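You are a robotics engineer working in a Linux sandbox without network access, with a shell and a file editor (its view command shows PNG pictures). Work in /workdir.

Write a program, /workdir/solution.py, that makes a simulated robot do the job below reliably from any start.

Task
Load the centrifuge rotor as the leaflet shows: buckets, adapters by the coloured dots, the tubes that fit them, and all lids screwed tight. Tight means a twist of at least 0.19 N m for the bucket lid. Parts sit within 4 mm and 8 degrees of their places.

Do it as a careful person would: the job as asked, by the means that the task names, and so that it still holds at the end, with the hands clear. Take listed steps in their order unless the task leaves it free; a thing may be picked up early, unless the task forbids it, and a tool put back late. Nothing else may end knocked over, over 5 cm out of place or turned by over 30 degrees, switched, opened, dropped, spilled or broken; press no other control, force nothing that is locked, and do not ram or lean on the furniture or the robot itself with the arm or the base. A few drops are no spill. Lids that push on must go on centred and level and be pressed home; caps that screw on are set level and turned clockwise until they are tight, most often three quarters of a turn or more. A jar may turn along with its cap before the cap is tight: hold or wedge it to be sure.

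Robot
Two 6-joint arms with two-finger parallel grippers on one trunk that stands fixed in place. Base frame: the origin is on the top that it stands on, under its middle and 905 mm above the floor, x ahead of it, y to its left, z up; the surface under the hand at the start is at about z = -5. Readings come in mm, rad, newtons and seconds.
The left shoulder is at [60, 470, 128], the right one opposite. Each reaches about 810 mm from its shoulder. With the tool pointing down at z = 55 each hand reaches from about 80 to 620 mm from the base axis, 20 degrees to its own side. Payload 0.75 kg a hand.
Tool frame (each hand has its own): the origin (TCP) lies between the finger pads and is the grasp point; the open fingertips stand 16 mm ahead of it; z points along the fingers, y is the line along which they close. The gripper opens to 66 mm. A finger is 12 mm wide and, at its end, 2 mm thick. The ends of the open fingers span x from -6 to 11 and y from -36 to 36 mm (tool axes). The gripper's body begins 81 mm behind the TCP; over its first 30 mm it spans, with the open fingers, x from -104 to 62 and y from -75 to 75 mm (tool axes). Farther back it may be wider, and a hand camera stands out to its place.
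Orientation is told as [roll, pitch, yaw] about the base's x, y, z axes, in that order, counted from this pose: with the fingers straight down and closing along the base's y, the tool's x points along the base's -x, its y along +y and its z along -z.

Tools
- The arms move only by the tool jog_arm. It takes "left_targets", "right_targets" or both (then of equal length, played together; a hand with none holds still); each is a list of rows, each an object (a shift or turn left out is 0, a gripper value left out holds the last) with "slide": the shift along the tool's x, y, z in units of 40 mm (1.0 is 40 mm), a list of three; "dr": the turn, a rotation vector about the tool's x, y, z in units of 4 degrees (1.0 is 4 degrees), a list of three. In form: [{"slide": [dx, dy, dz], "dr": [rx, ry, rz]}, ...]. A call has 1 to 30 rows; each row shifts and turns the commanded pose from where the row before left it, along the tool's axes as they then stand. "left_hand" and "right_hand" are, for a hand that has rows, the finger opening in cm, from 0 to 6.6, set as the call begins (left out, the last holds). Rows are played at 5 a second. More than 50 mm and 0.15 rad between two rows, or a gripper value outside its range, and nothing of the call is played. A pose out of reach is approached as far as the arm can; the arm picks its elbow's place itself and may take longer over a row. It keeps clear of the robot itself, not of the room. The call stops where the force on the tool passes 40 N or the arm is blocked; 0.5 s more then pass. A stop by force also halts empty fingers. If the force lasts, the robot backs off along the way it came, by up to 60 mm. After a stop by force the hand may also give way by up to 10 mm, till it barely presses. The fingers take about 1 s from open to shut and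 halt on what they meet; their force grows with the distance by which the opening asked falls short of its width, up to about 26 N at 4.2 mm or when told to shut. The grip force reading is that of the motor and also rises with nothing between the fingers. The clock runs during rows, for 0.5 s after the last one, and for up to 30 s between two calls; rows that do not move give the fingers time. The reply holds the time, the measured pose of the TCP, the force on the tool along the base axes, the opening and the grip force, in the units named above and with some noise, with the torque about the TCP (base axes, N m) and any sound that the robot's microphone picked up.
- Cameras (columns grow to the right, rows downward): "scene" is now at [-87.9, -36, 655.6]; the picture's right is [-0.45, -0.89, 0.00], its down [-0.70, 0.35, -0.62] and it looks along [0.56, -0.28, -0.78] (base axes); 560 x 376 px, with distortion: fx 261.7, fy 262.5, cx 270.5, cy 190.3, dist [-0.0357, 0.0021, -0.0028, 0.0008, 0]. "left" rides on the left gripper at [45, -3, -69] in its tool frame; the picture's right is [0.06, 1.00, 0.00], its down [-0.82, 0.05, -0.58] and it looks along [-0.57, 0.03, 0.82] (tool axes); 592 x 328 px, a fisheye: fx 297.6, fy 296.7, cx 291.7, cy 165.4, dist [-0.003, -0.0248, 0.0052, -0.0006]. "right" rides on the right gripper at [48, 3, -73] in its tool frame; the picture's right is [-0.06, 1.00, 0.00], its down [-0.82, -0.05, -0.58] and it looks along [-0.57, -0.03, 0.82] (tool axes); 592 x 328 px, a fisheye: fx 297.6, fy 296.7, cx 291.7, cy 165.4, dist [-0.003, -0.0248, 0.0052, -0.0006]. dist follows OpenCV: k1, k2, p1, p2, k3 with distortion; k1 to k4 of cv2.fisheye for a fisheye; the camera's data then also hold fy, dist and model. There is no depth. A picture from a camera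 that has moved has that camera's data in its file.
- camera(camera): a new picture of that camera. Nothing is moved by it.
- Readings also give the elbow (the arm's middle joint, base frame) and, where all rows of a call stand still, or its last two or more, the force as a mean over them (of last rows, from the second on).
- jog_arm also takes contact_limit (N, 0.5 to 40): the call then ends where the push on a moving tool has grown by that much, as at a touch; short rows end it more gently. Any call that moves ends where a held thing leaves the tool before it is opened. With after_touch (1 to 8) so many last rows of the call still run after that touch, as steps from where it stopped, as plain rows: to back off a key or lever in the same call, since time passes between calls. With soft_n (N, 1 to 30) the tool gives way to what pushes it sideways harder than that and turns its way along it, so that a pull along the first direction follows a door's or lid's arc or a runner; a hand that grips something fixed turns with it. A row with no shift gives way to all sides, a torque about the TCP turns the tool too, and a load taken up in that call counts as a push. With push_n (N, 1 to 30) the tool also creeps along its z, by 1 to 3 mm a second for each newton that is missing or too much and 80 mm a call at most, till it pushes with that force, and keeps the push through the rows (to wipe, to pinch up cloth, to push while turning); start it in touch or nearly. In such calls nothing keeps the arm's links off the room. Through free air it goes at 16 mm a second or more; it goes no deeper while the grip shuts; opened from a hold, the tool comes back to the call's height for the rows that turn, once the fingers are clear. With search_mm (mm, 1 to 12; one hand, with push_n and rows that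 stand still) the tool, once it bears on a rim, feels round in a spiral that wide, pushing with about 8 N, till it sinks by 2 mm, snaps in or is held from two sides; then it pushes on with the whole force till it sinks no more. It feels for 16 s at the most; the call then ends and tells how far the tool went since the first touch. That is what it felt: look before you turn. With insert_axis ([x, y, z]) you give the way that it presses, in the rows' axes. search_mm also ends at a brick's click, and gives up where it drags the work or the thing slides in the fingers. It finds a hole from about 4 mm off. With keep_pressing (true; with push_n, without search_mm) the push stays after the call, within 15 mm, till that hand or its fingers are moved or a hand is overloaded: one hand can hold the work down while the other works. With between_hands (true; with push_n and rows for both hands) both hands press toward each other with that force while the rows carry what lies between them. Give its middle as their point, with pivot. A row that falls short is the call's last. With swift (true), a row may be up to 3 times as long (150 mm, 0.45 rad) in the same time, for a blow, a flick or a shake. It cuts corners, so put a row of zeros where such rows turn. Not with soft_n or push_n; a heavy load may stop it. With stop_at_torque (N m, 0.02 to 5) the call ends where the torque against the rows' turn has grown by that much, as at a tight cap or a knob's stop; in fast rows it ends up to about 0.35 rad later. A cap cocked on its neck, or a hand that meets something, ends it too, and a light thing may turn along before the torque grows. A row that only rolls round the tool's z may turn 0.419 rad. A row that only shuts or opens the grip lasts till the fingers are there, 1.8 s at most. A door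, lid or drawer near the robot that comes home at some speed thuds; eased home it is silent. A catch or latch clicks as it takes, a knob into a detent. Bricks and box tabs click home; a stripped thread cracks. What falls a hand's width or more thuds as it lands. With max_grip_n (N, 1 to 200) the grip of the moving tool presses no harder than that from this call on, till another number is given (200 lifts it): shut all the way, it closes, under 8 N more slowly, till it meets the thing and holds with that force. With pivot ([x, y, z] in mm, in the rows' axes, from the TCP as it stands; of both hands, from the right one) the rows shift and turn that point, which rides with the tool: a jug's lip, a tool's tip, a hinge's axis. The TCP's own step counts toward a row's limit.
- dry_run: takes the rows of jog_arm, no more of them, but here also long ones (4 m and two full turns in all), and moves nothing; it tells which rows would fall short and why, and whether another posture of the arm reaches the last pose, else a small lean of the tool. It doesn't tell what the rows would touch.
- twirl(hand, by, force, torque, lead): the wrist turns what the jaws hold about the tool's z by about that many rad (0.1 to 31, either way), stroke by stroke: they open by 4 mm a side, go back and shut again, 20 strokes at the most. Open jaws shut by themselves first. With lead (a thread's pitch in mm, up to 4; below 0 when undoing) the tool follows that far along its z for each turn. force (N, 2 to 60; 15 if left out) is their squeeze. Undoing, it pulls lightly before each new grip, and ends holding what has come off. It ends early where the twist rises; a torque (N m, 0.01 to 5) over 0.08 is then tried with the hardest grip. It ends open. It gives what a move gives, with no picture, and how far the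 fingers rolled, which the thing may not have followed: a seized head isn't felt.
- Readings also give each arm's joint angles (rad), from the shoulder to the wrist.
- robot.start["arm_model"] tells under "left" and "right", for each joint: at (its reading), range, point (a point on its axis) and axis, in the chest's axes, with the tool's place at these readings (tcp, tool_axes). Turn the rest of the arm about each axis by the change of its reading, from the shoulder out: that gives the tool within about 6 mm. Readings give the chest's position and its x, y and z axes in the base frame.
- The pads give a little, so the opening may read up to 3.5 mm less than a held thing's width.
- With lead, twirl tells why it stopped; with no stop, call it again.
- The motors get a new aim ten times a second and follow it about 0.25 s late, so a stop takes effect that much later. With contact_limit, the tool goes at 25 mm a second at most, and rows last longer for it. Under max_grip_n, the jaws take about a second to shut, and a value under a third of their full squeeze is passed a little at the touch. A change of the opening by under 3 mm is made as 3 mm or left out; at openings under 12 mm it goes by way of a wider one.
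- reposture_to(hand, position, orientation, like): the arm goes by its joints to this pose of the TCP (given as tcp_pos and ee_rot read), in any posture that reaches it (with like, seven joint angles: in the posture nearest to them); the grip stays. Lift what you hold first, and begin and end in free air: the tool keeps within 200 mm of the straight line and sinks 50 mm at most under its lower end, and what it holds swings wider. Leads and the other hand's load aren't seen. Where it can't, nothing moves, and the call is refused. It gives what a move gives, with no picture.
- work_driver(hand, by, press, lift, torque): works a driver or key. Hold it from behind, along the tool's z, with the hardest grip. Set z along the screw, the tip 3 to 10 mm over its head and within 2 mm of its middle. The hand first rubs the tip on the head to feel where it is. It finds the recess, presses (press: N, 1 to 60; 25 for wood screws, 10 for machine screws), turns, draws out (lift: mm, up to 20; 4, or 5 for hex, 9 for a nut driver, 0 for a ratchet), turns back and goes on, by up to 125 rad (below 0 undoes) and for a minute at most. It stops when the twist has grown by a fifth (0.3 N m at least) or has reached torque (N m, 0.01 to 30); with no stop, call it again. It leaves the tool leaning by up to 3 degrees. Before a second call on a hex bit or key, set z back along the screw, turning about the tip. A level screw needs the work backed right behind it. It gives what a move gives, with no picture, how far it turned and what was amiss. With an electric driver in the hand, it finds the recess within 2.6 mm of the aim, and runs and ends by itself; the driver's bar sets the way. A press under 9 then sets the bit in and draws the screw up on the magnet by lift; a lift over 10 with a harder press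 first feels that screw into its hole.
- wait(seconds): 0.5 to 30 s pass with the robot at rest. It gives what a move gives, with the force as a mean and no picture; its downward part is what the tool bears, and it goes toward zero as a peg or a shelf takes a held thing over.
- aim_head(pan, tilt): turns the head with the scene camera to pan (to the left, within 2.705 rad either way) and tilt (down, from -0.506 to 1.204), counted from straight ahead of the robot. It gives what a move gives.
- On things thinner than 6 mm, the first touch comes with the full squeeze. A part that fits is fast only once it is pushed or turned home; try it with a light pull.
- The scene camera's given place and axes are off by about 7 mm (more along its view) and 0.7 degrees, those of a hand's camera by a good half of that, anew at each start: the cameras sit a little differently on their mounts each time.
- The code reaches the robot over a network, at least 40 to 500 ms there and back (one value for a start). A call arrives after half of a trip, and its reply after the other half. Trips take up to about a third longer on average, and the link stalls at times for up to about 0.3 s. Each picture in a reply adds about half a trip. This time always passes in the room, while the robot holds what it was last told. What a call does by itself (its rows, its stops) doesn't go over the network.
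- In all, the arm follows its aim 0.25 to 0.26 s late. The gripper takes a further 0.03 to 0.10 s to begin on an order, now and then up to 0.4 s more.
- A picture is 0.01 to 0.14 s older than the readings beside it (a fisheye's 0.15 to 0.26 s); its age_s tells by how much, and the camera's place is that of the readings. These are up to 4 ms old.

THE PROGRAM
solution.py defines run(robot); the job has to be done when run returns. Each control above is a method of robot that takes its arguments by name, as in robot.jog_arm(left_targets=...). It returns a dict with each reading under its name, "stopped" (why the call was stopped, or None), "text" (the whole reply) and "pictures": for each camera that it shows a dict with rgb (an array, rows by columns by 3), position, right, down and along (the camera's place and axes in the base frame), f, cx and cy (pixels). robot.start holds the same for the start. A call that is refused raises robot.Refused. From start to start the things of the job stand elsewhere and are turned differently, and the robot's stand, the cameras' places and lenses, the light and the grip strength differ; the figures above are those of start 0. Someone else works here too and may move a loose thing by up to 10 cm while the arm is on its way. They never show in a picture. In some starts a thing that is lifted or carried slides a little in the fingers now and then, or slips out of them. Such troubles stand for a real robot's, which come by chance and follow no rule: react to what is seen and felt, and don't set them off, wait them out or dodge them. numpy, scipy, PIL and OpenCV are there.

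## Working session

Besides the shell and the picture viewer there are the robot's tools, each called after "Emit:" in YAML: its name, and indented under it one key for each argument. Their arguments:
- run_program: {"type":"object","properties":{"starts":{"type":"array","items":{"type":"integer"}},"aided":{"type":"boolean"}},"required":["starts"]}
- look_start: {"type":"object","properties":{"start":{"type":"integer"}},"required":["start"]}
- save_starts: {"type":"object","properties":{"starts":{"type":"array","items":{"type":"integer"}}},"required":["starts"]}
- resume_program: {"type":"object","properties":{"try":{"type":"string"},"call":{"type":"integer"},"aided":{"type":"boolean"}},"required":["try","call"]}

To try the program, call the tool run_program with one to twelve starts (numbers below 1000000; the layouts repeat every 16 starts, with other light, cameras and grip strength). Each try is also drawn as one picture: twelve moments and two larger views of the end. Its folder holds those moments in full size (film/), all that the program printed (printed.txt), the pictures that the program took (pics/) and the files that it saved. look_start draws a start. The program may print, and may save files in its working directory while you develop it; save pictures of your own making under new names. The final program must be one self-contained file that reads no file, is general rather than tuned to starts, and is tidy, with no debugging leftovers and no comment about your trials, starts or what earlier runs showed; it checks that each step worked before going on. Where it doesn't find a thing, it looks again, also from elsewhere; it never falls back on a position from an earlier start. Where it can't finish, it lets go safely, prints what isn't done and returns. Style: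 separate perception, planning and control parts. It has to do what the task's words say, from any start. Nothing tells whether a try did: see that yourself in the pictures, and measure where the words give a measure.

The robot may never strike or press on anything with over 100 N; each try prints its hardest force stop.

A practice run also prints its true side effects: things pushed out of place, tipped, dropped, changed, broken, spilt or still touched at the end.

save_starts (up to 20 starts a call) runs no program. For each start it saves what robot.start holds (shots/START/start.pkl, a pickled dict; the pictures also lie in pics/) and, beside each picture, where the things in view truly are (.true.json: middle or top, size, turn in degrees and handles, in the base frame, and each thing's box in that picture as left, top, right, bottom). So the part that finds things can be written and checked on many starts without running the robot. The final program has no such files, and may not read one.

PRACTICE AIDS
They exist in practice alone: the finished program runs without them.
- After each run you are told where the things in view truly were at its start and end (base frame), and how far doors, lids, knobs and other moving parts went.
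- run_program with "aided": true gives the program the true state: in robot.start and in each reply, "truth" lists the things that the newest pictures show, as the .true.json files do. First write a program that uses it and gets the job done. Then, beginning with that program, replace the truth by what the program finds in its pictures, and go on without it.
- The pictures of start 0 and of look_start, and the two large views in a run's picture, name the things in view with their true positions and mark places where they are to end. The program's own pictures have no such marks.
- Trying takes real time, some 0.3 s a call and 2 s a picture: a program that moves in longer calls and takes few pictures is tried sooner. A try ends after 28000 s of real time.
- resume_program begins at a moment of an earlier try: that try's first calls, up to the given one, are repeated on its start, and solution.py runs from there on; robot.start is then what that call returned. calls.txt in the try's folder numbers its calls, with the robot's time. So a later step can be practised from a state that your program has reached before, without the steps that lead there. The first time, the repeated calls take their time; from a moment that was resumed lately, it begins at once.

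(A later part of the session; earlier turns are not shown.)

Emit:
run_program:
  starts: [2013,2014,2015,2016,2017,2018,2019,2020,2021,2022,2024,2026]
  aided: false

```text
start 2013: the program ran to its end; ended at 1247 s after 492 calls; force stops 0; side effects: none; picture: runs/038_start2013/film.png
truly, at the start (base frame, mm): rotor bucket middle [274.0, -157.0, 40.0], turned 8.0 degrees; tube adapter middle [264.0, -498.0, 46.0], turned -82.0 degrees; wide culture tube middle [256.0, -671.0, 62.0], turned -82.0 degrees; rotor bucket middle [260.0, -59.0, 40.0], turned 8.0 degrees; tube adapter middle [353.0, -485.0, 46.0], turned -82.0 degrees; slim culture tube middle [317.0, -662.0, 62.0], turned -82.0 degrees; rotor bucket middle [363.0, -144.0, 40.0], turned 8.0 degrees; tube adapter middle [364.0, -564.0, 46.0], turned -82.0 degrees; wide culture tube middle [440.0, -643.0, 62.0], turned -82.0 degrees; rotor bucket middle [349.0, -45.0, 40.0], turned 8.0 degrees; tube adapter middle [275.0, -577.0, 46.0], turned -82.0 degrees; slim culture tube middle [379.0, -653.0, 62.0], turned -82.0 degrees; bucket lid middle [185.0, -171.0, 32.0], turned -82.0 degrees; bucket lid middle [171.0, -77.0, 32.0], turned -82.0 degrees; bucket lid middle [202.0, 24.0, 32.0], turned -82.0 degrees; bucket lid middle [291.0, 37.0, 32.0], turned -82.0 degrees
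truly, at the end (base frame, mm): rotor bucket middle [260.0, -380.0, 52.0], turned 52.0 degrees; tube adapter middle [356.0, -364.0, 62.0], turned -59.0 degrees; wide culture tube middle [246.0, -284.0, 80.0], turned 2.0 degrees; rotor bucket middle [246.0, -284.0, 52.0], turned -38.0 degrees; tube adapter middle [341.0, -271.0, 62.0], turned -44.0 degrees; slim culture tube middle [261.0, -380.0, 80.0], turned -30.0 degrees; rotor bucket middle [356.0, -364.0, 52.0], turned -38.0 degrees; tube adapter middle [246.0, -283.0, 62.0], turned -28.0 degrees; wide culture tube middle [356.0, -364.0, 80.0], turned -24.0 degrees; rotor bucket middle [342.0, -271.0, 52.0], turned 53.0 degrees; tube adapter middle [260.0, -380.0, 62.0], turned -30.0 degrees; slim culture tube middle [341.0, -272.0, 80.0], turned -14.0 degrees; bucket lid middle [260.0, -380.0, 113.0], turned 134.0 degrees; bucket lid middle [342.0, -271.0, 113.0], turned 160.0 degrees; bucket lid middle [356.0, -364.0, 113.0], turned 144.0 degrees; bucket lid middle [246.0, -284.0, 113.0], turned 173.0 degrees
The rotor is loaded and all four lids are tight.

start 2014: the program ran to its end; ended at 1171 s after 543 calls; force stops 0; side effects: none; picture: runs/038_start2014/film.png
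truly, at the start (base frame, mm): rotor bucket middle [302.0, -75.0, 34.0], turned 3.0 degrees; tube adapter middle [258.0, -412.0, 40.0], turned -87.0 degrees; wide culture tube middle [234.0, -584.0, 57.0], turned -87.0 degrees; rotor bucket middle [297.0, 25.0, 34.0], turned 3.0 degrees; tube adapter middle [348.0, -408.0, 40.0], turned -87.0 degrees; slim culture tube middle [296.0, -581.0, 57.0], turned -87.0 degrees; rotor bucket middle [392.0, -70.0, 34.0], turned 3.0 degrees; tube adapter middle [352.0, -488.0, 40.0], turned -87.0 degrees; wide culture tube middle [420.0, -574.0, 57.0], turned -87.0 degrees; rotor bucket middle [387.0, 30.0, 34.0], turned 3.0 degrees; tube adapter middle [262.0, -492.0, 40.0], turned -87.0 degrees; slim culture tube middle [358.0, -577.0, 57.0], turned -87.0 degrees; bucket lid middle [212.0, -79.0, 26.0], turned -87.0 degrees; bucket lid middle [207.0, 16.0, 26.0], turned -87.0 degrees; bucket lid middle [247.0, 113.0, 26.0], turned -87.0 degrees; bucket lid middle [337.0, 117.0, 26.0], turned -87.0 degrees
truly, at the end (base frame, mm): rotor bucket middle [357.0, -193.0, 46.0], turned 47.0 degrees; tube adapter middle [262.0, -196.0, 56.0], turned -56.0 degrees; wide culture tube middle [262.0, -197.0, 75.0], turned -11.0 degrees; rotor bucket middle [262.0, -197.0, 46.0], turned -43.0 degrees; tube adapter middle [267.0, -294.0, 56.0], turned -71.0 degrees; slim culture tube middle [358.0, -194.0, 75.0], turned -10.0 degrees; rotor bucket middle [267.0, -294.0, 46.0], turned 47.0 degrees; tube adapter middle [363.0, -288.0, 56.0], turned -56.0 degrees; wide culture tube middle [364.0, -288.0, 75.0], turned -11.0 degrees; rotor bucket middle [363.0, -288.0, 46.0], turned -43.0 degrees; tube adapter middle [358.0, -193.0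, 56.0], turned -40.0 degrees; slim culture tube middle [267.0, -294.0, 75.0], turned -41.0 degrees; bucket lid middle [357.0, -193.0, 107.0], turned 161.0 degrees; bucket lid middle [363.0, -288.0, 107.0], turned 147.0 degrees; bucket lid middle [267.0, -294.0, 107.0], turned 132.0 degrees; bucket lid middle [262.0, -197.0, 107.0], turned 133.0 degrees
The rotor is loaded and all four lids are tight.

start 2015: the program ran to its end; ended at 1288 s after 548 calls; force stops 0; side effects: none; picture: runs/038_start2015/film.png
truly, at the start (base frame, mm): rotor bucket middle [309.0, -65.0, 40.0], turned 10.0 degrees; tube adapter middle [310.0, -405.0, 46.0], turned -80.0 degrees; wide culture tube middle [307.0, -578.0, 63.0], turned -80.0 degrees; rotor bucket middle [291.0, 34.0, 40.0], turned 10.0 degrees; tube adapter middle [398.0, -389.0, 46.0], turned -80.0 degrees; slim culture tube middle [368.0, -567.0, 63.0], turned -80.0 degrees; rotor bucket middle [398.0, -49.0, 40.0], turned 10.0 degrees; tube adapter middle [412.0, -468.0, 46.0], turned -80.0 degrees; wide culture tube middle [490.0, -545.0, 63.0], turned -80.0 degrees; rotor bucket middle [380.0, 50.0, 40.0], turned 10.0 degrees; tube adapter middle [324.0, -484.0, 46.0], turned -80.0 degrees; slim culture tube middle [429.0, -556.0, 63.0], turned -80.0 degrees; bucket lid middle [221.0, -81.0, 32.0], turned -80.0 degrees; bucket lid middle [204.0, 13.0, 32.0], turned -80.0 degrees; bucket lid middle [231.0, 114.0, 32.0], turned -80.0 degrees; bucket lid middle [320.0, 130.0, 32.0], turned -80.0 degrees
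truly, at the end (base frame, mm): rotor bucket middle [301.0, -287.0, 52.0], turned 54.0 degrees; tube adapter middle [285.0, -191.0, 62.0], turned -39.0 degrees; wide culture tube middle [397.0, -270.0, 81.0], turned -29.0 degrees; rotor bucket middle [285.0, -191.0, 52.0], turned 145.0 degrees; tube adapter middle [301.0, -287.0, 62.0], turned -55.0 degrees; slim culture tube middle [302.0, -287.0, 81.0], turned -26.0 degrees; rotor bucket middle [380.0, -176.0, 52.0], turned 54.0 degrees; tube adapter middle [397.0, -270.0, 62.0], turned -56.0 degrees; wide culture tube middle [285.0, -192.0, 81.0], turned 21.0 degrees; rotor bucket middle [397.0, -269.0, 52.0], turned -36.0 degrees; tube adapter middle [380.0, -176.0, 62.0], turned -40.0 degrees; slim culture tube middle [380.0, -176.0, 81.0], turned -25.0 degrees; bucket lid middle [285.0, -191.0, 113.0], turned 177.0 degrees; bucket lid middle [301.0, -287.0, 113.0], turned 145.0 degrees; bucket lid middle [380.0, -176.0, 113.0], turned 147.0 degrees; bucket lid middle [397.0, -269.0, 113.0], turned 131.0 degrees
The rotor is loaded and all four lids are tight.

start 2016: the program ran to its end; ended at 1166 s after 532 calls; force stops 0; side effects: none; picture: runs/038_start2016/film.png
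truly, at the start (base frame, mm): rotor bucket middle [300.0, -81.0, 41.0], turned 5.0 degrees; tube adapter middle [268.0, -420.0, 47.0], turned -85.0 degrees; wide culture tube middle [249.0, -592.0, 63.0], turned -85.0 degrees; rotor bucket middle [292.0, 19.0, 41.0], turned 5.0 degrees; tube adapter middle [358.0, -412.0, 47.0], turned -85.0 degrees; slim culture tube middle [311.0, -587.0, 63.0], turned -85.0 degrees; rotor bucket middle [390.0, -74.0, 41.0], turned 5.0 degrees; tube adapter middle [364.0, -492.0, 47.0], turned -85.0 degrees; wide culture tube middle [434.0, -577.0, 63.0], turned -85.0 degrees; rotor bucket middle [382.0, 26.0, 41.0], turned 5.0 degrees; tube adapter middle [274.0, -499.0, 47.0], turned -85.0 degrees; slim culture tube middle [372.0, -582.0, 63.0], turned -85.0 degrees; bucket lid middle [211.0, -88.0, 33.0], turned -85.0 degrees; bucket lid middle [203.0, 7.0, 33.0], turned -85.0 degrees; bucket lid middle [240.0, 105.0, 33.0], turned -85.0 degrees; bucket lid middle [330.0, 112.0, 33.0], turned -85.0 degrees
truly, at the end (base frame, mm): rotor bucket middle [272.0, -301.0, 53.0], turned 49.0 degrees; tube adapter middle [369.0, -292.0, 63.0], turned -66.0 degrees; wide culture tube middle [369.0, -292.0, 81.0], turned -20.0 degrees; rotor bucket middle [265.0, -204.0, 53.0], turned -41.0 degrees; tube adapter middle [359.0, -196.0, 63.0], turned -68.0 degrees; slim culture tube middle [358.0, -196.0, 81.0], turned -22.0 degrees; rotor bucket middle [359.0, -197.0, 53.0], turned 49.0 degrees; tube adapter middle [264.0, -203.0, 63.0], turned -36.0 degrees; wide culture tube middle [264.0, -204.0, 81.0], turned 10.0 degrees; rotor bucket middle [368.0, -292.0, 53.0], turned -41.0 degrees; tube adapter middle [272.0, -301.0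, 63.0], turned -37.0 degrees; slim culture tube middle [272.0, -301.0, 81.0], turned -37.0 degrees; bucket lid middle [359.0, -197.0, 114.0], turned 165.0 degrees; bucket lid middle [368.0, -292.0, 114.0], turned 139.0 degrees; bucket lid middle [265.0, -204.0, 114.0], turned 146.0 degrees; bucket lid middle [272.0, -301.0, 114.0], turned 132.0 degrees
The rotor is loaded and all four lids are tight.

start 2017: the program ran to its end; ended at 1419 s after 609 calls; force stops 0; side effects: none; picture: runs/038_start2017/film.png
truly, at the start (base frame, mm): rotor bucket middle [293.0, -26.0, 40.0], turned 8.0 degrees; tube adapter middle [282.0, -367.0, 46.0], turned -82.0 degrees; wide culture tube middle [273.0, -539.0, 63.0], turned -82.0 degrees; rotor bucket middle [279.0, 73.0, 40.0], turned 8.0 degrees; tube adapter middle [371.0, -354.0, 46.0], turned -82.0 degrees; slim culture tube middle [335.0, -531.0, 63.0], turned -82.0 degrees; rotor bucket middle [382.0, -14.0, 40.0], turned 8.0 degrees; tube adapter middle [382.0, -433.0, 46.0], turned -82.0 degrees; wide culture tube middle [458.0, -513.0, 63.0], turned -82.0 degrees; rotor bucket middle [368.0, 85.0, 40.0], turned 8.0 degrees; tube adapter middle [293.0, -446.0, 46.0], turned -82.0 degrees; slim culture tube middle [396.0, -522.0, 63.0], turned -82.0 degrees; bucket lid middle [204.0, -39.0, 32.0], turned -82.0 degrees; bucket lid middle [191.0, 55.0, 32.0], turned -82.0 degrees; bucket lid middle [222.0, 155.0, 32.0], turned -82.0 degrees; bucket lid middle [311.0, 168.0, 32.0], turned -82.0 degrees
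truly, at the end (base frame, mm): rotor bucket middle [277.0, -248.0, 52.0], turned 53.0 degrees; tube adapter middle [264.0, -151.0, 62.0], turned -59.0 degrees; wide culture tube middle [264.0, -151.0, 81.0], turned -19.0 degrees; rotor bucket middle [265.0, -151.0, 52.0], turned -37.0 degrees; tube adapter middle [277.0, -249.0, 62.0], turned -61.0 degrees; slim culture tube middle [277.0, -248.0, 81.0], turned -29.0 degrees; rotor bucket middle [358.0, -138.0, 52.0], turned 52.0 degrees; tube adapter middle [374.0, -232.0, 62.0], turned -43.0 degrees; wide culture tube middle [375.0, -232.0, 81.0], turned 2.0 degrees; rotor bucket middle [374.0, -233.0, 52.0], turned -38.0 degrees; tube adapter middle [358.0, -138.0, 62.0], turned -29.0 degrees; slim culture tube middle [357.0, -139.0, 81.0], turned -20.0 degrees; bucket lid middle [374.0, -233.0, 113.0], turned 155.0 degrees; bucket lid middle [358.0, -138.0, 113.0], turned 160.0 degrees; bucket lid middle [277.0, -248.0, 113.0], turned 136.0 degrees; bucket lid middle [265.0, -151.0, 113.0], turned 156.0 degrees
Trying again, because the right arm stopped: stopped in row 6 (right hand): the held thing left the tool; the commanded pose is now the measured one.
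The rotor is loaded and all four lids are tight.

start 2018: the program ran to its end; ended at 1386 s after 597 calls; force stops 0; side effects: none; picture: runs/038_start2018/film.png
truly, at the start (base frame, mm): rotor bucket middle [330.0, -72.0, 42.0], turned 7.0 degrees; tube adapter middle [312.0, -412.0, 48.0], turned -83.0 degrees; wide culture tube middle [301.0, -585.0, 64.0], turned -83.0 degrees; rotor bucket middle [318.0, 27.0, 42.0], turned 7.0 degrees; tube adapter middle [402.0, -401.0, 48.0], turned -83.0 degrees; slim culture tube middle [362.0, -577.0, 64.0], turned -83.0 degrees; rotor bucket middle [420.0, -61.0, 42.0], turned 7.0 degrees; tube adapter middle [412.0, -480.0, 48.0], turned -83.0 degrees; wide culture tube middle [485.0, -562.0, 64.0], turned -83.0 degrees; rotor bucket middle [407.0, 38.0, 42.0], turned 7.0 degrees; tube adapter middle [322.0, -491.0, 48.0], turned -83.0 degrees; slim culture tube middle [424.0, -569.0, 64.0], turned -83.0 degrees; bucket lid middle [241.0, -83.0, 34.0], turned -83.0 degrees; bucket lid middle [229.0, 11.0, 34.0], turned -83.0 degrees; bucket lid middle [262.0, 111.0, 34.0], turned -83.0 degrees; bucket lid middle [351.0, 122.0, 34.0], turned -83.0 degrees
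truly, at the end (base frame, mm): rotor bucket middle [309.0, -293.0, 54.0], turned 51.0 degrees; tube adapter middle [299.0, -197.0, 64.0], turned -49.0 degrees; wide culture tube middle [405.0, -281.0, 82.0], turned -28.0 degrees; rotor bucket middle [299.0, -197.0, 54.0], turned -38.0 degrees; tube adapter middle [394.0, -186.0, 64.0], turned -59.0 degrees; slim culture tube middle [393.0, -185.0, 82.0], turned -27.0 degrees; rotor bucket middle [394.0, -186.0, 54.0], turned 51.0 degrees; tube adapter middle [406.0, -281.0, 64.0], turned -58.0 degrees; wide culture tube middle [298.0, -197.0, 82.0], turned 4.0 degrees; rotor bucket middle [406.0, -281.0, 54.0], turned -39.0 degrees; tube adapter middle [309.0, -293.0, 64.0], turned -45.0 degrees; slim culture tube middle [309.0, -292.0, 82.0], turned -47.0 degrees; bucket lid middle [299.0, -197.0, 115.0], turned 176.0 degrees; bucket lid middle [309.0, -293.0, 115.0], turned 155.0 degrees; bucket lid middle [406.0, -281.0, 115.0], turned 123.0 degrees; bucket lid middle [394.0, -186.0, 115.0], turned 128.0 degrees
The rotor is loaded and all four lids are tight.

start 2019: the program ran to its end; ended at 1198 s after 532 calls; force stops 0; side effects: none; picture: runs/038_start2019/film.png
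truly, at the start (base frame, mm): rotor bucket middle [311.0, -169.0, 41.0], turned 7.0 degrees; tube adapter middle [294.0, -509.0, 47.0], turned -83.0 degrees; wide culture tube middle [282.0, -682.0, 63.0], turned -83.0 degrees; rotor bucket middle [298.0, -70.0, 41.0], turned 7.0 degrees; tube adapter middle [383.0, -498.0, 47.0], turned -83.0 degrees; slim culture tube middle [344.0, -674.0, 63.0], turned -83.0 degrees; rotor bucket middle [400.0, -158.0, 41.0], turned 7.0 degrees; tube adapter middle [393.0, -577.0, 47.0], turned -83.0 degrees; wide culture tube middle [467.0, -658.0, 63.0], turned -83.0 degrees; rotor bucket middle [388.0, -59.0, 41.0], turned 7.0 degrees; tube adapter middle [304.0, -588.0, 47.0], turned -83.0 degrees; slim culture tube middle [405.0, -666.0, 63.0], turned -83.0 degrees; bucket lid middle [222.0, -180.0, 33.0], turned -83.0 degrees; bucket lid middle [210.0, -86.0, 33.0], turned -83.0 degrees; bucket lid middle [242.0, 14.0, 33.0], turned -83.0 degrees; bucket lid middle [332.0, 25.0, 33.0], turned -83.0 degrees
truly, at the end (base frame, mm): rotor bucket middle [375.0, -283.0, 53.0], turned 51.0 degrees; tube adapter middle [279.0, -296.0, 63.0], turned -31.0 degrees; wide culture tube middle [389.0, -379.0, 81.0], turned -16.0 degrees; rotor bucket middle [280.0, -295.0, 53.0], turned -39.0 degrees; tube adapter middle [375.0, -283.0, 63.0], turned -45.0 degrees; slim culture tube middle [292.0, -391.0, 81.0], turned -28.0 degrees; rotor bucket middle [388.0, -378.0, 53.0], turned -39.0 degrees; tube adapter middle [388.0, -378.0, 63.0], turned -46.0 degrees; wide culture tube middle [279.0, -296.0, 81.0], turned -1.0 degrees; rotor bucket middle [292.0, -391.0, 53.0], turned 51.0 degrees; tube adapter middle [292.0, -391.0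, 63.0], turned -26.0 degrees; slim culture tube middle [376.0, -283.0, 81.0], turned -14.0 degrees; bucket lid middle [292.0, -391.0, 114.0], turned 157.0 degrees; bucket lid middle [375.0, -283.0, 114.0], turned 146.0 degrees; bucket lid middle [388.0, -378.0, 114.0], turned 117.0 degrees; bucket lid middle [280.0, -295.0, 114.0], turned 170.0 degrees
Trying again, because the bucket is not where it was.
The rotor is loaded and all four lids are tight.

start 2020: the program ran to its end; ended at 1095 s after 528 calls; force stops 0; side effects: none; picture: runs/038_start2020/film.png
truly, at the start (base frame, mm): rotor bucket middle [314.0, -111.0, 42.0], turned 11.0 degrees; tube adapter middle [322.0, -451.0, 48.0], turned -79.0 degrees; wide culture tube middle [323.0, -624.0, 65.0], turned -79.0 degrees; rotor bucket middle [294.0, -13.0, 42.0], turned 11.0 degrees; tube adapter middle [410.0, -433.0, 48.0], turned -79.0 degrees; slim culture tube middle [384.0, -612.0, 65.0], turned -79.0 degrees; rotor bucket middle [402.0, -93.0, 42.0], turned 11.0 degrees; tube adapter middle [426.0, -512.0, 48.0], turned -79.0 degrees; wide culture tube middle [506.0, -587.0, 65.0], turned -79.0 degrees; rotor bucket middle [382.0, 5.0, 42.0], turned 11.0 degrees; tube adapter middle [338.0, -530.0, 48.0], turned -79.0 degrees; slim culture tube middle [445.0, -600.0, 65.0], turned -79.0 degrees; bucket lid middle [226.0, -129.0, 34.0], turned -79.0 degrees; bucket lid middle [207.0, -36.0, 34.0], turned -79.0 degrees; bucket lid middle [232.0, 66.0, 34.0], turned -79.0 degrees; bucket lid middle [320.0, 84.0, 34.0], turned -79.0 degrees
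truly, at the end (base frame, mm): rotor bucket middle [293.0, -238.0, 54.0], turned -35.0 degrees; tube adapter middle [407.0, -314.0, 64.0], turned -53.0 degrees; wide culture tube middle [293.0, -238.0, 83.0], turned -9.0 degrees; rotor bucket middle [387.0, -220.0, 54.0], turned 55.0 degrees; tube adapter middle [312.0, -335.0, 64.0], turned -53.0 degrees; slim culture tube middle [311.0, -335.0, 83.0], turned -23.0 degrees; rotor bucket middle [312.0, -334.0, 54.0], turned 55.0 degrees; tube adapter middle [293.0, -239.0, 64.0], turned -38.0 degrees; wide culture tube middle [407.0, -314.0, 83.0], turned -23.0 degrees; rotor bucket middle [406.0, -314.0, 54.0], turned -35.0 degrees; tube adapter middle [387.0, -220.0, 64.0], turned -23.0 degrees; slim culture tube middle [387.0, -221.0, 83.0], turned -24.0 degrees; bucket lid middle [406.0, -314.0, 115.0], turned 162.0 degrees; bucket lid middle [387.0, -220.0, 115.0], turned 162.0 degrees; bucket lid middle [312.0, -334.0, 115.0], turned 146.0 degrees; bucket lid middle [293.0, -238.0, 115.0], turned 144.0 degrees
The rotor is loaded and all four lids are tight.

start 2021: the program ran to its end; ended at 1253 s after 622 calls; force stops 0; side effects: none; picture: runs/038_start2021/film.png
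truly, at the start (base frame, mm): rotor bucket middle [317.0, 118.0, 37.0], turned 4.0 degrees; tube adapter middle [282.0, -221.0, 43.0], turned -86.0 degrees; wide culture tube middle [262.0, -393.0, 60.0], turned -86.0 degrees; rotor bucket middle [309.0, 218.0, 37.0], turned 4.0 degrees; tube adapter middle [372.0, -214.0, 43.0], turned -86.0 degrees; slim culture tube middle [324.0, -388.0, 60.0], turned -86.0 degrees; rotor bucket middle [407.0, 125.0, 37.0], turned 4.0 degrees; tube adapter middle [378.0, -294.0, 43.0], turned -86.0 degrees; wide culture tube middle [448.0, -379.0, 60.0], turned -86.0 degrees; rotor bucket middle [399.0, 224.0, 37.0], turned 4.0 degrees; tube adapter middle [288.0, -301.0, 43.0], turned -86.0 degrees; slim culture tube middle [386.0, -383.0, 60.0], turned -86.0 degrees; bucket lid middle [227.0, 111.0, 29.0], turned -86.0 degrees; bucket lid middle [220.0, 206.0, 29.0], turned -86.0 degrees; bucket lid middle [258.0, 304.0, 29.0], turned -86.0 degrees; bucket lid middle [348.0, 311.0, 29.0], turned -86.0 degrees
truly, at the end (base frame, mm): rotor bucket middle [374.0, 1.0, 49.0], turned 48.0 degrees; tube adapter middle [383.0, -94.0, 59.0], turned -82.0 degrees; wide culture tube middle [384.0, -95.0, 78.0], turned 98.0 degrees; rotor bucket middle [383.0, -94.0, 49.0], turned -42.0 degrees; tube adapter middle [374.0, 1.0, 59.0], turned -68.0 degrees; slim culture tube middle [286.0, -103.0, 78.0], turned -36.0 degrees; rotor bucket middle [287.0, -103.0, 49.0], turned -132.0 degrees; tube adapter middle [278.0, -9.0, 59.0], turned -52.0 degrees; wide culture tube middle [278.0, -9.0, 78.0], turned -35.0 degrees; rotor bucket middle [278.0, -8.0, 49.0], turned -42.0 degrees; tube adapter middle [286.0, -103.0, 59.0],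 turned -66.0 degrees; slim culture tube middle [373.0, 1.0, 78.0], turned -38.0 degrees; bucket lid middle [374.0, 1.0, 110.0], turned 121.0 degrees; bucket lid middle [278.0, -8.0, 110.0], turned 149.0 degrees; bucket lid middle [383.0, -94.0, 110.0], turned -75.0 degrees; bucket lid middle [287.0, -103.0, 110.0], turned -90.0 degrees
The rotor is loaded and all four lids are tight.

start 2022: the program ran to its end; ended at 1265 s after 594 calls; force stops 0; side effects: none; picture: runs/038_start2022/film.png
truly, at the start (base frame, mm): rotor bucket middle [329.0, 213.0, 41.0], turned -8.0 degrees; tube adapter middle [224.0, -111.0, 47.0], turned -98.0 degrees; wide culture tube middle [169.0, -275.0, 63.0], turned -98.0 degrees; rotor bucket middle [342.0, 312.0, 41.0], turned -8.0 degrees; tube adapter middle [314.0, -123.0, 47.0], turned -98.0 degrees; slim culture tube middle [230.0, -283.0, 63.0], turned -98.0 degrees; rotor bucket middle [418.0, 201.0, 41.0], turned -8.0 degrees; tube adapter middle [303.0, -202.0, 47.0], turned -98.0 degrees; wide culture tube middle [353.0, -300.0, 63.0], turned -98.0 degrees; rotor bucket middle [431.0, 300.0, 41.0], turned -8.0 degrees; tube adapter middle [214.0, -190.0, 47.0], turned -98.0 degrees; slim culture tube middle [292.0, -292.0, 63.0], turned -98.0 degrees; bucket lid middle [240.0, 225.0, 33.0], turned -98.0 degrees; bucket lid middle [252.0, 319.0, 33.0], turned -98.0 degrees; bucket lid middle [310.0, 407.0, 33.0], turned -98.0 degrees; bucket lid middle [399.0, 395.0, 33.0], turned -98.0 degrees
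truly, at the end (base frame, mm): rotor bucket middle [266.0, 98.0, 53.0], turned -54.0 degrees; tube adapter middle [265.0, 99.0, 63.0], turned -78.0 degrees; wide culture tube middle [266.0, 99.0, 81.0], turned -93.0 degrees; rotor bucket middle [253.0, 1.0, 53.0], turned 36.0 degrees; tube adapter middle [362.0, 85.0, 63.0], turned -93.0 degrees; slim culture tube middle [254.0, 2.0, 81.0], turned -75.0 degrees; rotor bucket middle [361.0, 84.0, 53.0], turned -144.0 degrees; tube adapter middle [349.0, -10.0, 63.0], turned -92.0 degrees; wide culture tube middle [349.0, -10.0, 81.0], turned -77.0 degrees; rotor bucket middle [348.0, -10.0, 53.0], turned -54.0 degrees; tube adapter middle [253.0, 2.0, 63.0], turned -93.0 degrees; slim culture tube middle [361.0, 85.0, 81.0], turned -69.0 degrees; bucket lid middle [361.0, 84.0, 114.0], turned 153.0 degrees; bucket lid middle [266.0, 98.0, 114.0], turned 154.0 degrees; bucket lid middle [348.0, -10.0, 114.0], turned 6.0 degrees; bucket lid middle [253.0, 1.0, 114.0], turned 124.0 degrees
The rotor is loaded and all four lids are tight.

start 2024: the program ran to its end; ended at 1721 s after 729 calls; force stops 0; side effects: none; picture: runs/038_start2024/film.png
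truly, at the start (base frame, mm): rotor bucket middle [312.0, 104.0, 36.0], turned 2.0 degrees; tube adapter middle [267.0, -234.0, 42.0], turned -88.0 degrees; wide culture tube middle [241.0, -405.0, 58.0], turned -88.0 degrees; rotor bucket middle [308.0, 204.0, 36.0], turned 2.0 degrees; tube adapter middle [357.0, -230.0, 42.0], turned -88.0 degrees; slim culture tube middle [303.0, -402.0, 58.0], turned -88.0 degrees; rotor bucket middle [402.0, 108.0, 36.0], turned 2.0 degrees; tube adapter middle [360.0, -310.0, 42.0], turned -88.0 degrees; wide culture tube middle [427.0, -397.0, 58.0], turned -88.0 degrees; rotor bucket middle [398.0, 207.0, 36.0], turned 2.0 degrees; tube adapter middle [270.0, -314.0, 42.0], turned -88.0 degrees; slim culture tube middle [365.0, -400.0, 58.0], turned -88.0 degrees; bucket lid middle [222.0, 100.0, 28.0], turned -88.0 degrees; bucket lid middle [218.0, 195.0, 28.0], turned -88.0 degrees; bucket lid middle [259.0, 292.0, 28.0], turned -88.0 degrees; bucket lid middle [349.0, 295.0, 28.0], turned -88.0 degrees
truly, at the end (base frame, mm): rotor bucket middle [274.0, -116.0, 48.0], turned -134.0 degrees; tube adapter middle [370.0, -111.0, 58.0], turned -87.0 degrees; wide culture tube middle [270.0, -19.0, 76.0], turned -40.0 degrees; rotor bucket middle [366.0, -16.0, 48.0], turned 46.0 degrees; tube adapter middle [367.0, -15.0, 58.0], turned -72.0 degrees; slim culture tube middle [368.0, -16.0, 76.0], turned -42.0 degrees; rotor bucket middle [271.0, -19.0, 48.0], turned 136.0 degrees; tube adapter middle [270.0, -19.0, 58.0], turned -52.0 degrees; wide culture tube middle [370.0, -110.0, 76.0], turned -97.0 degrees; rotor bucket middle [371.0, -111.0, 48.0], turned -44.0 degrees; tube adapter middle [274.0, -116.0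, 58.0], turned -55.0 degrees; slim culture tube middle [274.0, -116.0, 76.0], turned -41.0 degrees; bucket lid middle [366.0, -16.0, 109.0], turned 134.0 degrees; bucket lid middle [274.0, -116.0, 109.0], turned -50.0 degrees; bucket lid middle [371.0, -111.0, 109.0], turned -119.0 degrees; bucket lid middle [271.0, -19.0, 109.0], turned 104.0 degrees
Trying again, because the right arm stopped: stopped in row 6 (right hand): the held thing left the tool; the commanded pose is now the measured one.
Trying again, because the wide tube has slid to the fingertips.
Trying again, because the left arm stopped: stopped in row 14 (left hand): the held thing left the tool; the commanded pose is now the measured one.
The rotor is loaded and all four lids are tight.

start 2026: the program ran to its end; ended at 1194 s after 569 calls; force stops 0; side effects: none; picture: runs/038_start2026/film.png
truly, at the start (base frame, mm): rotor bucket middle [295.0, 200.0, 37.0], turned -9.0 degrees; tube adapter middle [183.0, -122.0, 43.0], turned -99.0 degrees; wide culture tube middle [124.0, -284.0, 59.0], turned -99.0 degrees; rotor bucket middle [311.0, 298.0, 37.0], turned -9.0 degrees; tube adapter middle [272.0, -136.0, 43.0], turned -99.0 degrees; slim culture tube middle [185.0, -294.0, 59.0], turned -99.0 degrees; rotor bucket middle [384.0, 185.0, 37.0], turned -9.0 degrees; tube adapter middle [260.0, -215.0, 43.0], turned -99.0 degrees; wide culture tube middle [308.0, -314.0, 59.0], turned -99.0 degrees; rotor bucket middle [400.0, 284.0, 37.0], turned -9.0 degrees; tube adapter middle [171.0, -201.0, 43.0], turned -99.0 degrees; slim culture tube middle [246.0, -304.0, 59.0], turned -99.0 degrees; bucket lid middle [207.0, 214.0, 29.0], turned -99.0 degrees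; bucket lid middle [221.0, 308.0, 29.0], turned -99.0 degrees; bucket lid middle [281.0, 394.0, 29.0], turned -99.0 degrees; bucket lid middle [370.0, 380.0, 29.0], turned -99.0 degrees
truly, at the end (base frame, mm): rotor bucket middle [310.0, -24.0, 49.0], turned -55.0 degrees; tube adapter middle [229.0, 86.0, 59.0], turned -93.0 degrees; wide culture tube middle [229.0, 87.0, 77.0], turned -91.0 degrees; rotor bucket middle [215.0, -10.0, 49.0], turned 35.0 degrees; tube adapter middle [325.0, 70.0, 59.0], turned -156.0 degrees; slim culture tube middle [215.0, -10.0, 77.0], turned -97.0 degrees; rotor bucket middle [230.0, 86.0, 49.0], turned -55.0 degrees; tube adapter middle [310.0, -25.0, 59.0], turned -97.0 degrees; wide culture tube middle [309.0, -24.0, 77.0], turned -65.0 degrees; rotor bucket middle [325.0, 70.0, 49.0], turned 35.0 degrees; tube adapter middle [215.0, -10.0, 59.0], turned -111.0 degrees; slim culture tube middle [326.0, 71.0, 77.0], turned -79.0 degrees; bucket lid middle [310.0, -24.0, 110.0], turned 125.0 degrees; bucket lid middle [215.0, -10.0, 110.0], turned 135.0 degrees; bucket lid middle [230.0, 86.0, 110.0], turned 123.0 degrees; bucket lid middle [325.0, 70.0, 110.0], turned 135.0 degrees
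The rotor is loaded and all four lids are tight.
```

View /workdir/runs/038_start2024/film.png

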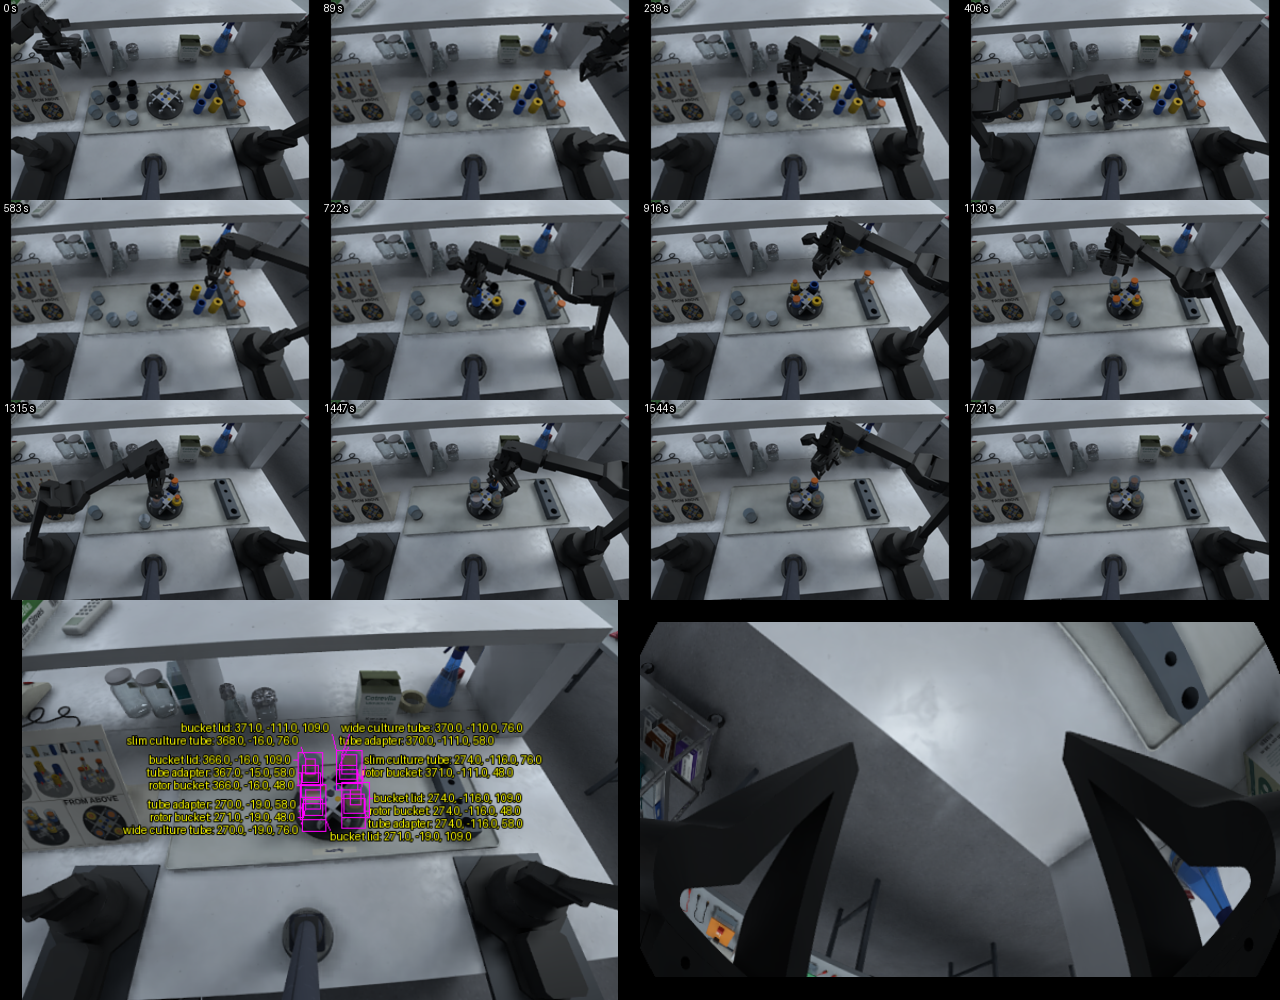

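```bash
cd /workdir
cmp solution.py final_v12.py && cmp solution.py runs/038_start2026/solution.py && echo identical
grep -n -i -E "truth|open\(|pickle|imwrite|\.save|debug|trial|start [0-9]|TODO|earlier run|np\.load" solution.py
echo ---; grep -n "print(" solution.py; echo ---; grep -n "^# " solution.py | grep -v "====" | head -40; echo ---; python3 -m pyflakes solution.py 2>&1 | head; ls runs/038_start2024/film | head -20; grep -n -i -E "TIGHT|torque" solution.py | head -40
```

```text
identical
---
2078:        print(f"Straightening the bucket of place {slot.quarter + 1}.")
2189:                print(f"Trying again, because {setback}.")
2212:        print(f"Not done, because {trouble}:", "; ".join(loader.left_to_do()))
2214:        print("The rotor is loaded and all four lids are tight.")
---
21:# Geometry
117:# The robot's arms
156:# The parts
351:# Perception
990:# Planning
1429:# Control
1642:# The job
1645:# The hand's swing, tilt and lean for each picture of the calibration.
---
python3.13: No module named pyflakes
00_0s.png
01_89s.png
02_239s.png
03_406s.png
04_583s.png
05_722s.png
06_916s.png
07_1130s.png
08_1315s.png
09_1447s.png
10_1544s.png
11_1721s.png
1:"""Load a swing-out centrifuge rotor: buckets, adapters, tubes, then the lids, screwed tight.
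1036:        self.tight = False
1521:        """The torque against a clockwise turn of the tool."""
1522:        return -self.reading("wrist_torque") @ self._read_tool()[:3, 2]
1573:        if "stop_at_torque" in options:
1574:            # The robot watches the torque about the axis of the first row, so that row only rolls.
1648:TIGHT_TORQUE = 0.36     # N m as read: the 0.19 that is asked for, the wrist's friction and a margin
1649:LEAST_TURN, MOST_TURN = 1.5 * np.pi, 6 * np.pi      # between which a lid that is on its thread gets tight
1993:        part, slot.turned, slot.tight = slot.parts.pop(), 0.0, False
2030:        """Turn the gripped lid clockwise for one stroke, or till it is tight."""
2034:        while done < len(path) - 3 and not slot.tight and arm.has_hold_of(lid):
2035:            if wary or arm.twist > TIGHT_TORQUE / 2:
2038:                slot.tight = arm.twist > TIGHT_TORQUE
2040:                wary = 10 * bool(arm.bear_along(path[done + 3:done + 80:3], stop_at_torque=0.2))
2043:        if slot.tight and slot.turned + done * TURN_STEP < LEAST_TURN:
2045:            slot.tight = False
2068:    def tighten(self, slot):
2073:        if slot.turned > MOST_TURN and not slot.tight:
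2114:        slack = [slot for slot in self.slots if not slot.wanted and not slot.tight]
2124:            self.tighten(slack[0])
2164:            elif not slot.tight:
2165:                amiss.append(f"the lid of place {slot.quarter + 1} is not tight")
2214:        print("The rotor is loaded and all four lids are tight.")
```

```bash
cd /workdir && cat > /tmp/crop.py <<'E'
import glob, numpy as np, cv2
tiles=[]
for d in sorted(glob.glob('runs/038_start*')):
    f=sorted(glob.glob(d+'/film/07_*'))[0]
    im=cv2.imread(f); hsv=cv2.cvtColor(im,cv2.COLOR_BGR2HSV)
    first=cv2.imread(sorted(glob.glob(d+'/film/01_*'))[0])
    ch=np.abs(im.astype(int)-first).sum(2)>60
    m=((hsv[...,0]>8)&(hsv[...,0]<35)&(hsv[...,1]>150)&(hsv[...,2]>70)&ch).astype(np.float32)
    s=cv2.GaussianBlur(m,(0,0),22); y,x=np.unravel_index(s.argmax(),s.shape)
    p=cv2.copyMakeBorder(im,60,60,60,60,0)
    t=cv2.resize(p[y+60-40:y+60+50,x+60-45:x+60+45],(360,360),interpolation=cv2.INTER_CUBIC)
    t=cv2.convertScaleAbs(t,alpha=1.4)
    cv2.putText(t,d[-4:],(4,20),0,0.7,(0,255,0),2); tiles.append(t)
cv2.imwrite('tmp/dots038.png',np.vstack([np.hstack(tiles[i:i+4]) for i in (0,4,8)]))
E
python3 /tmp/crop.py
```

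```text
(no output)
```

View /workdir/tmp/dots038.png

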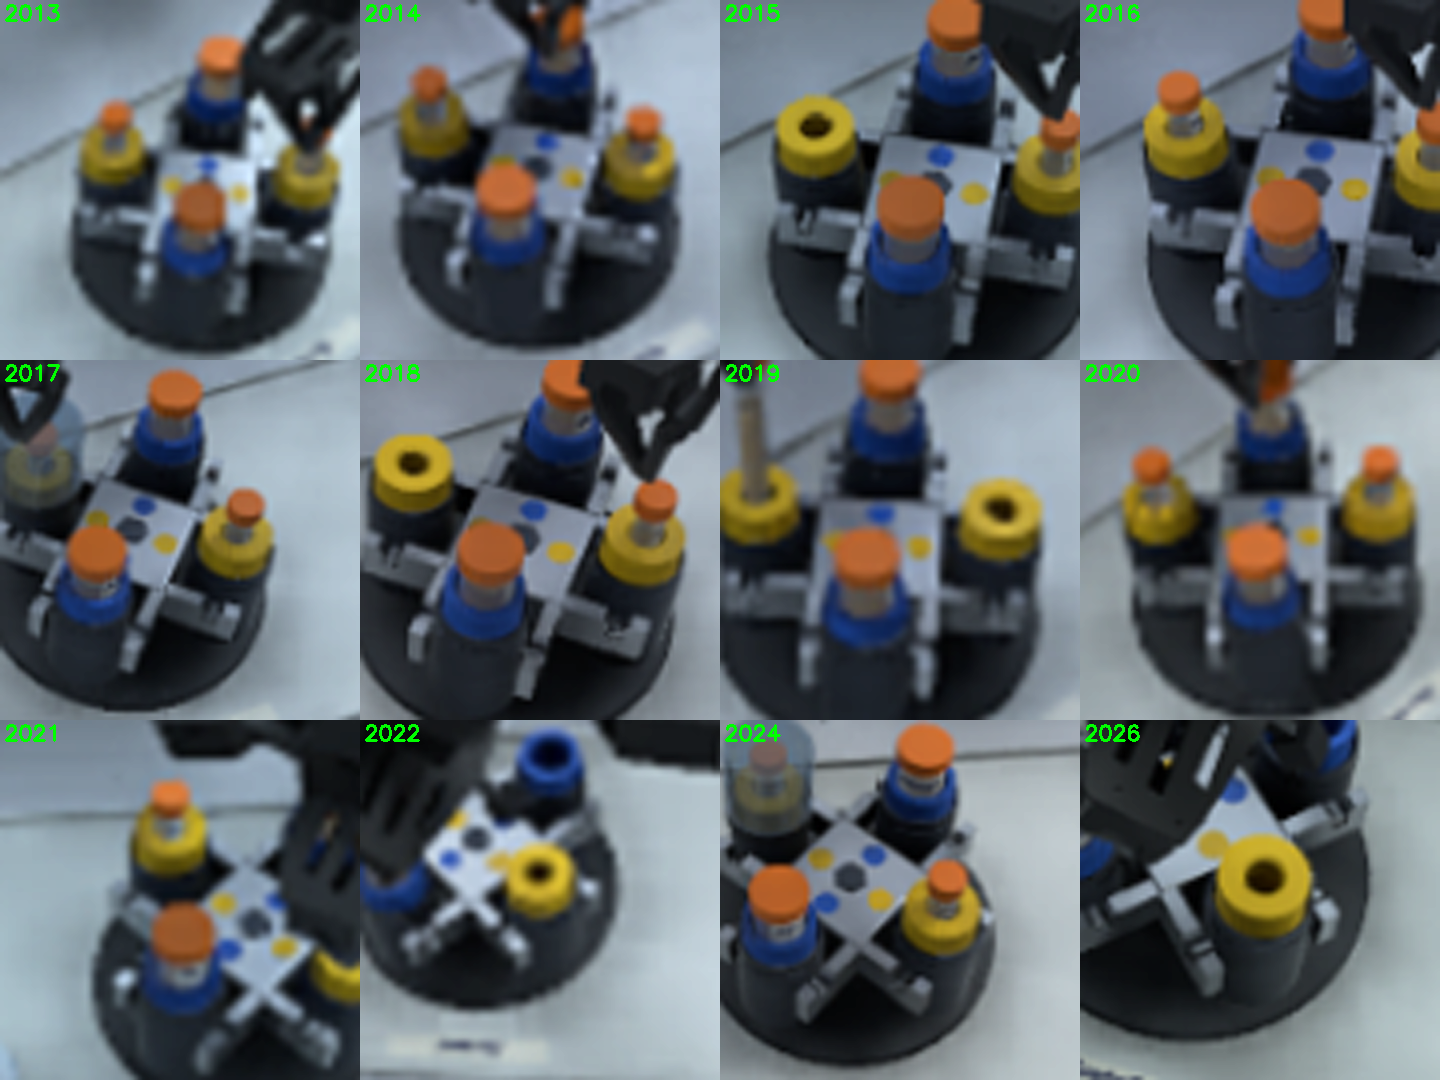

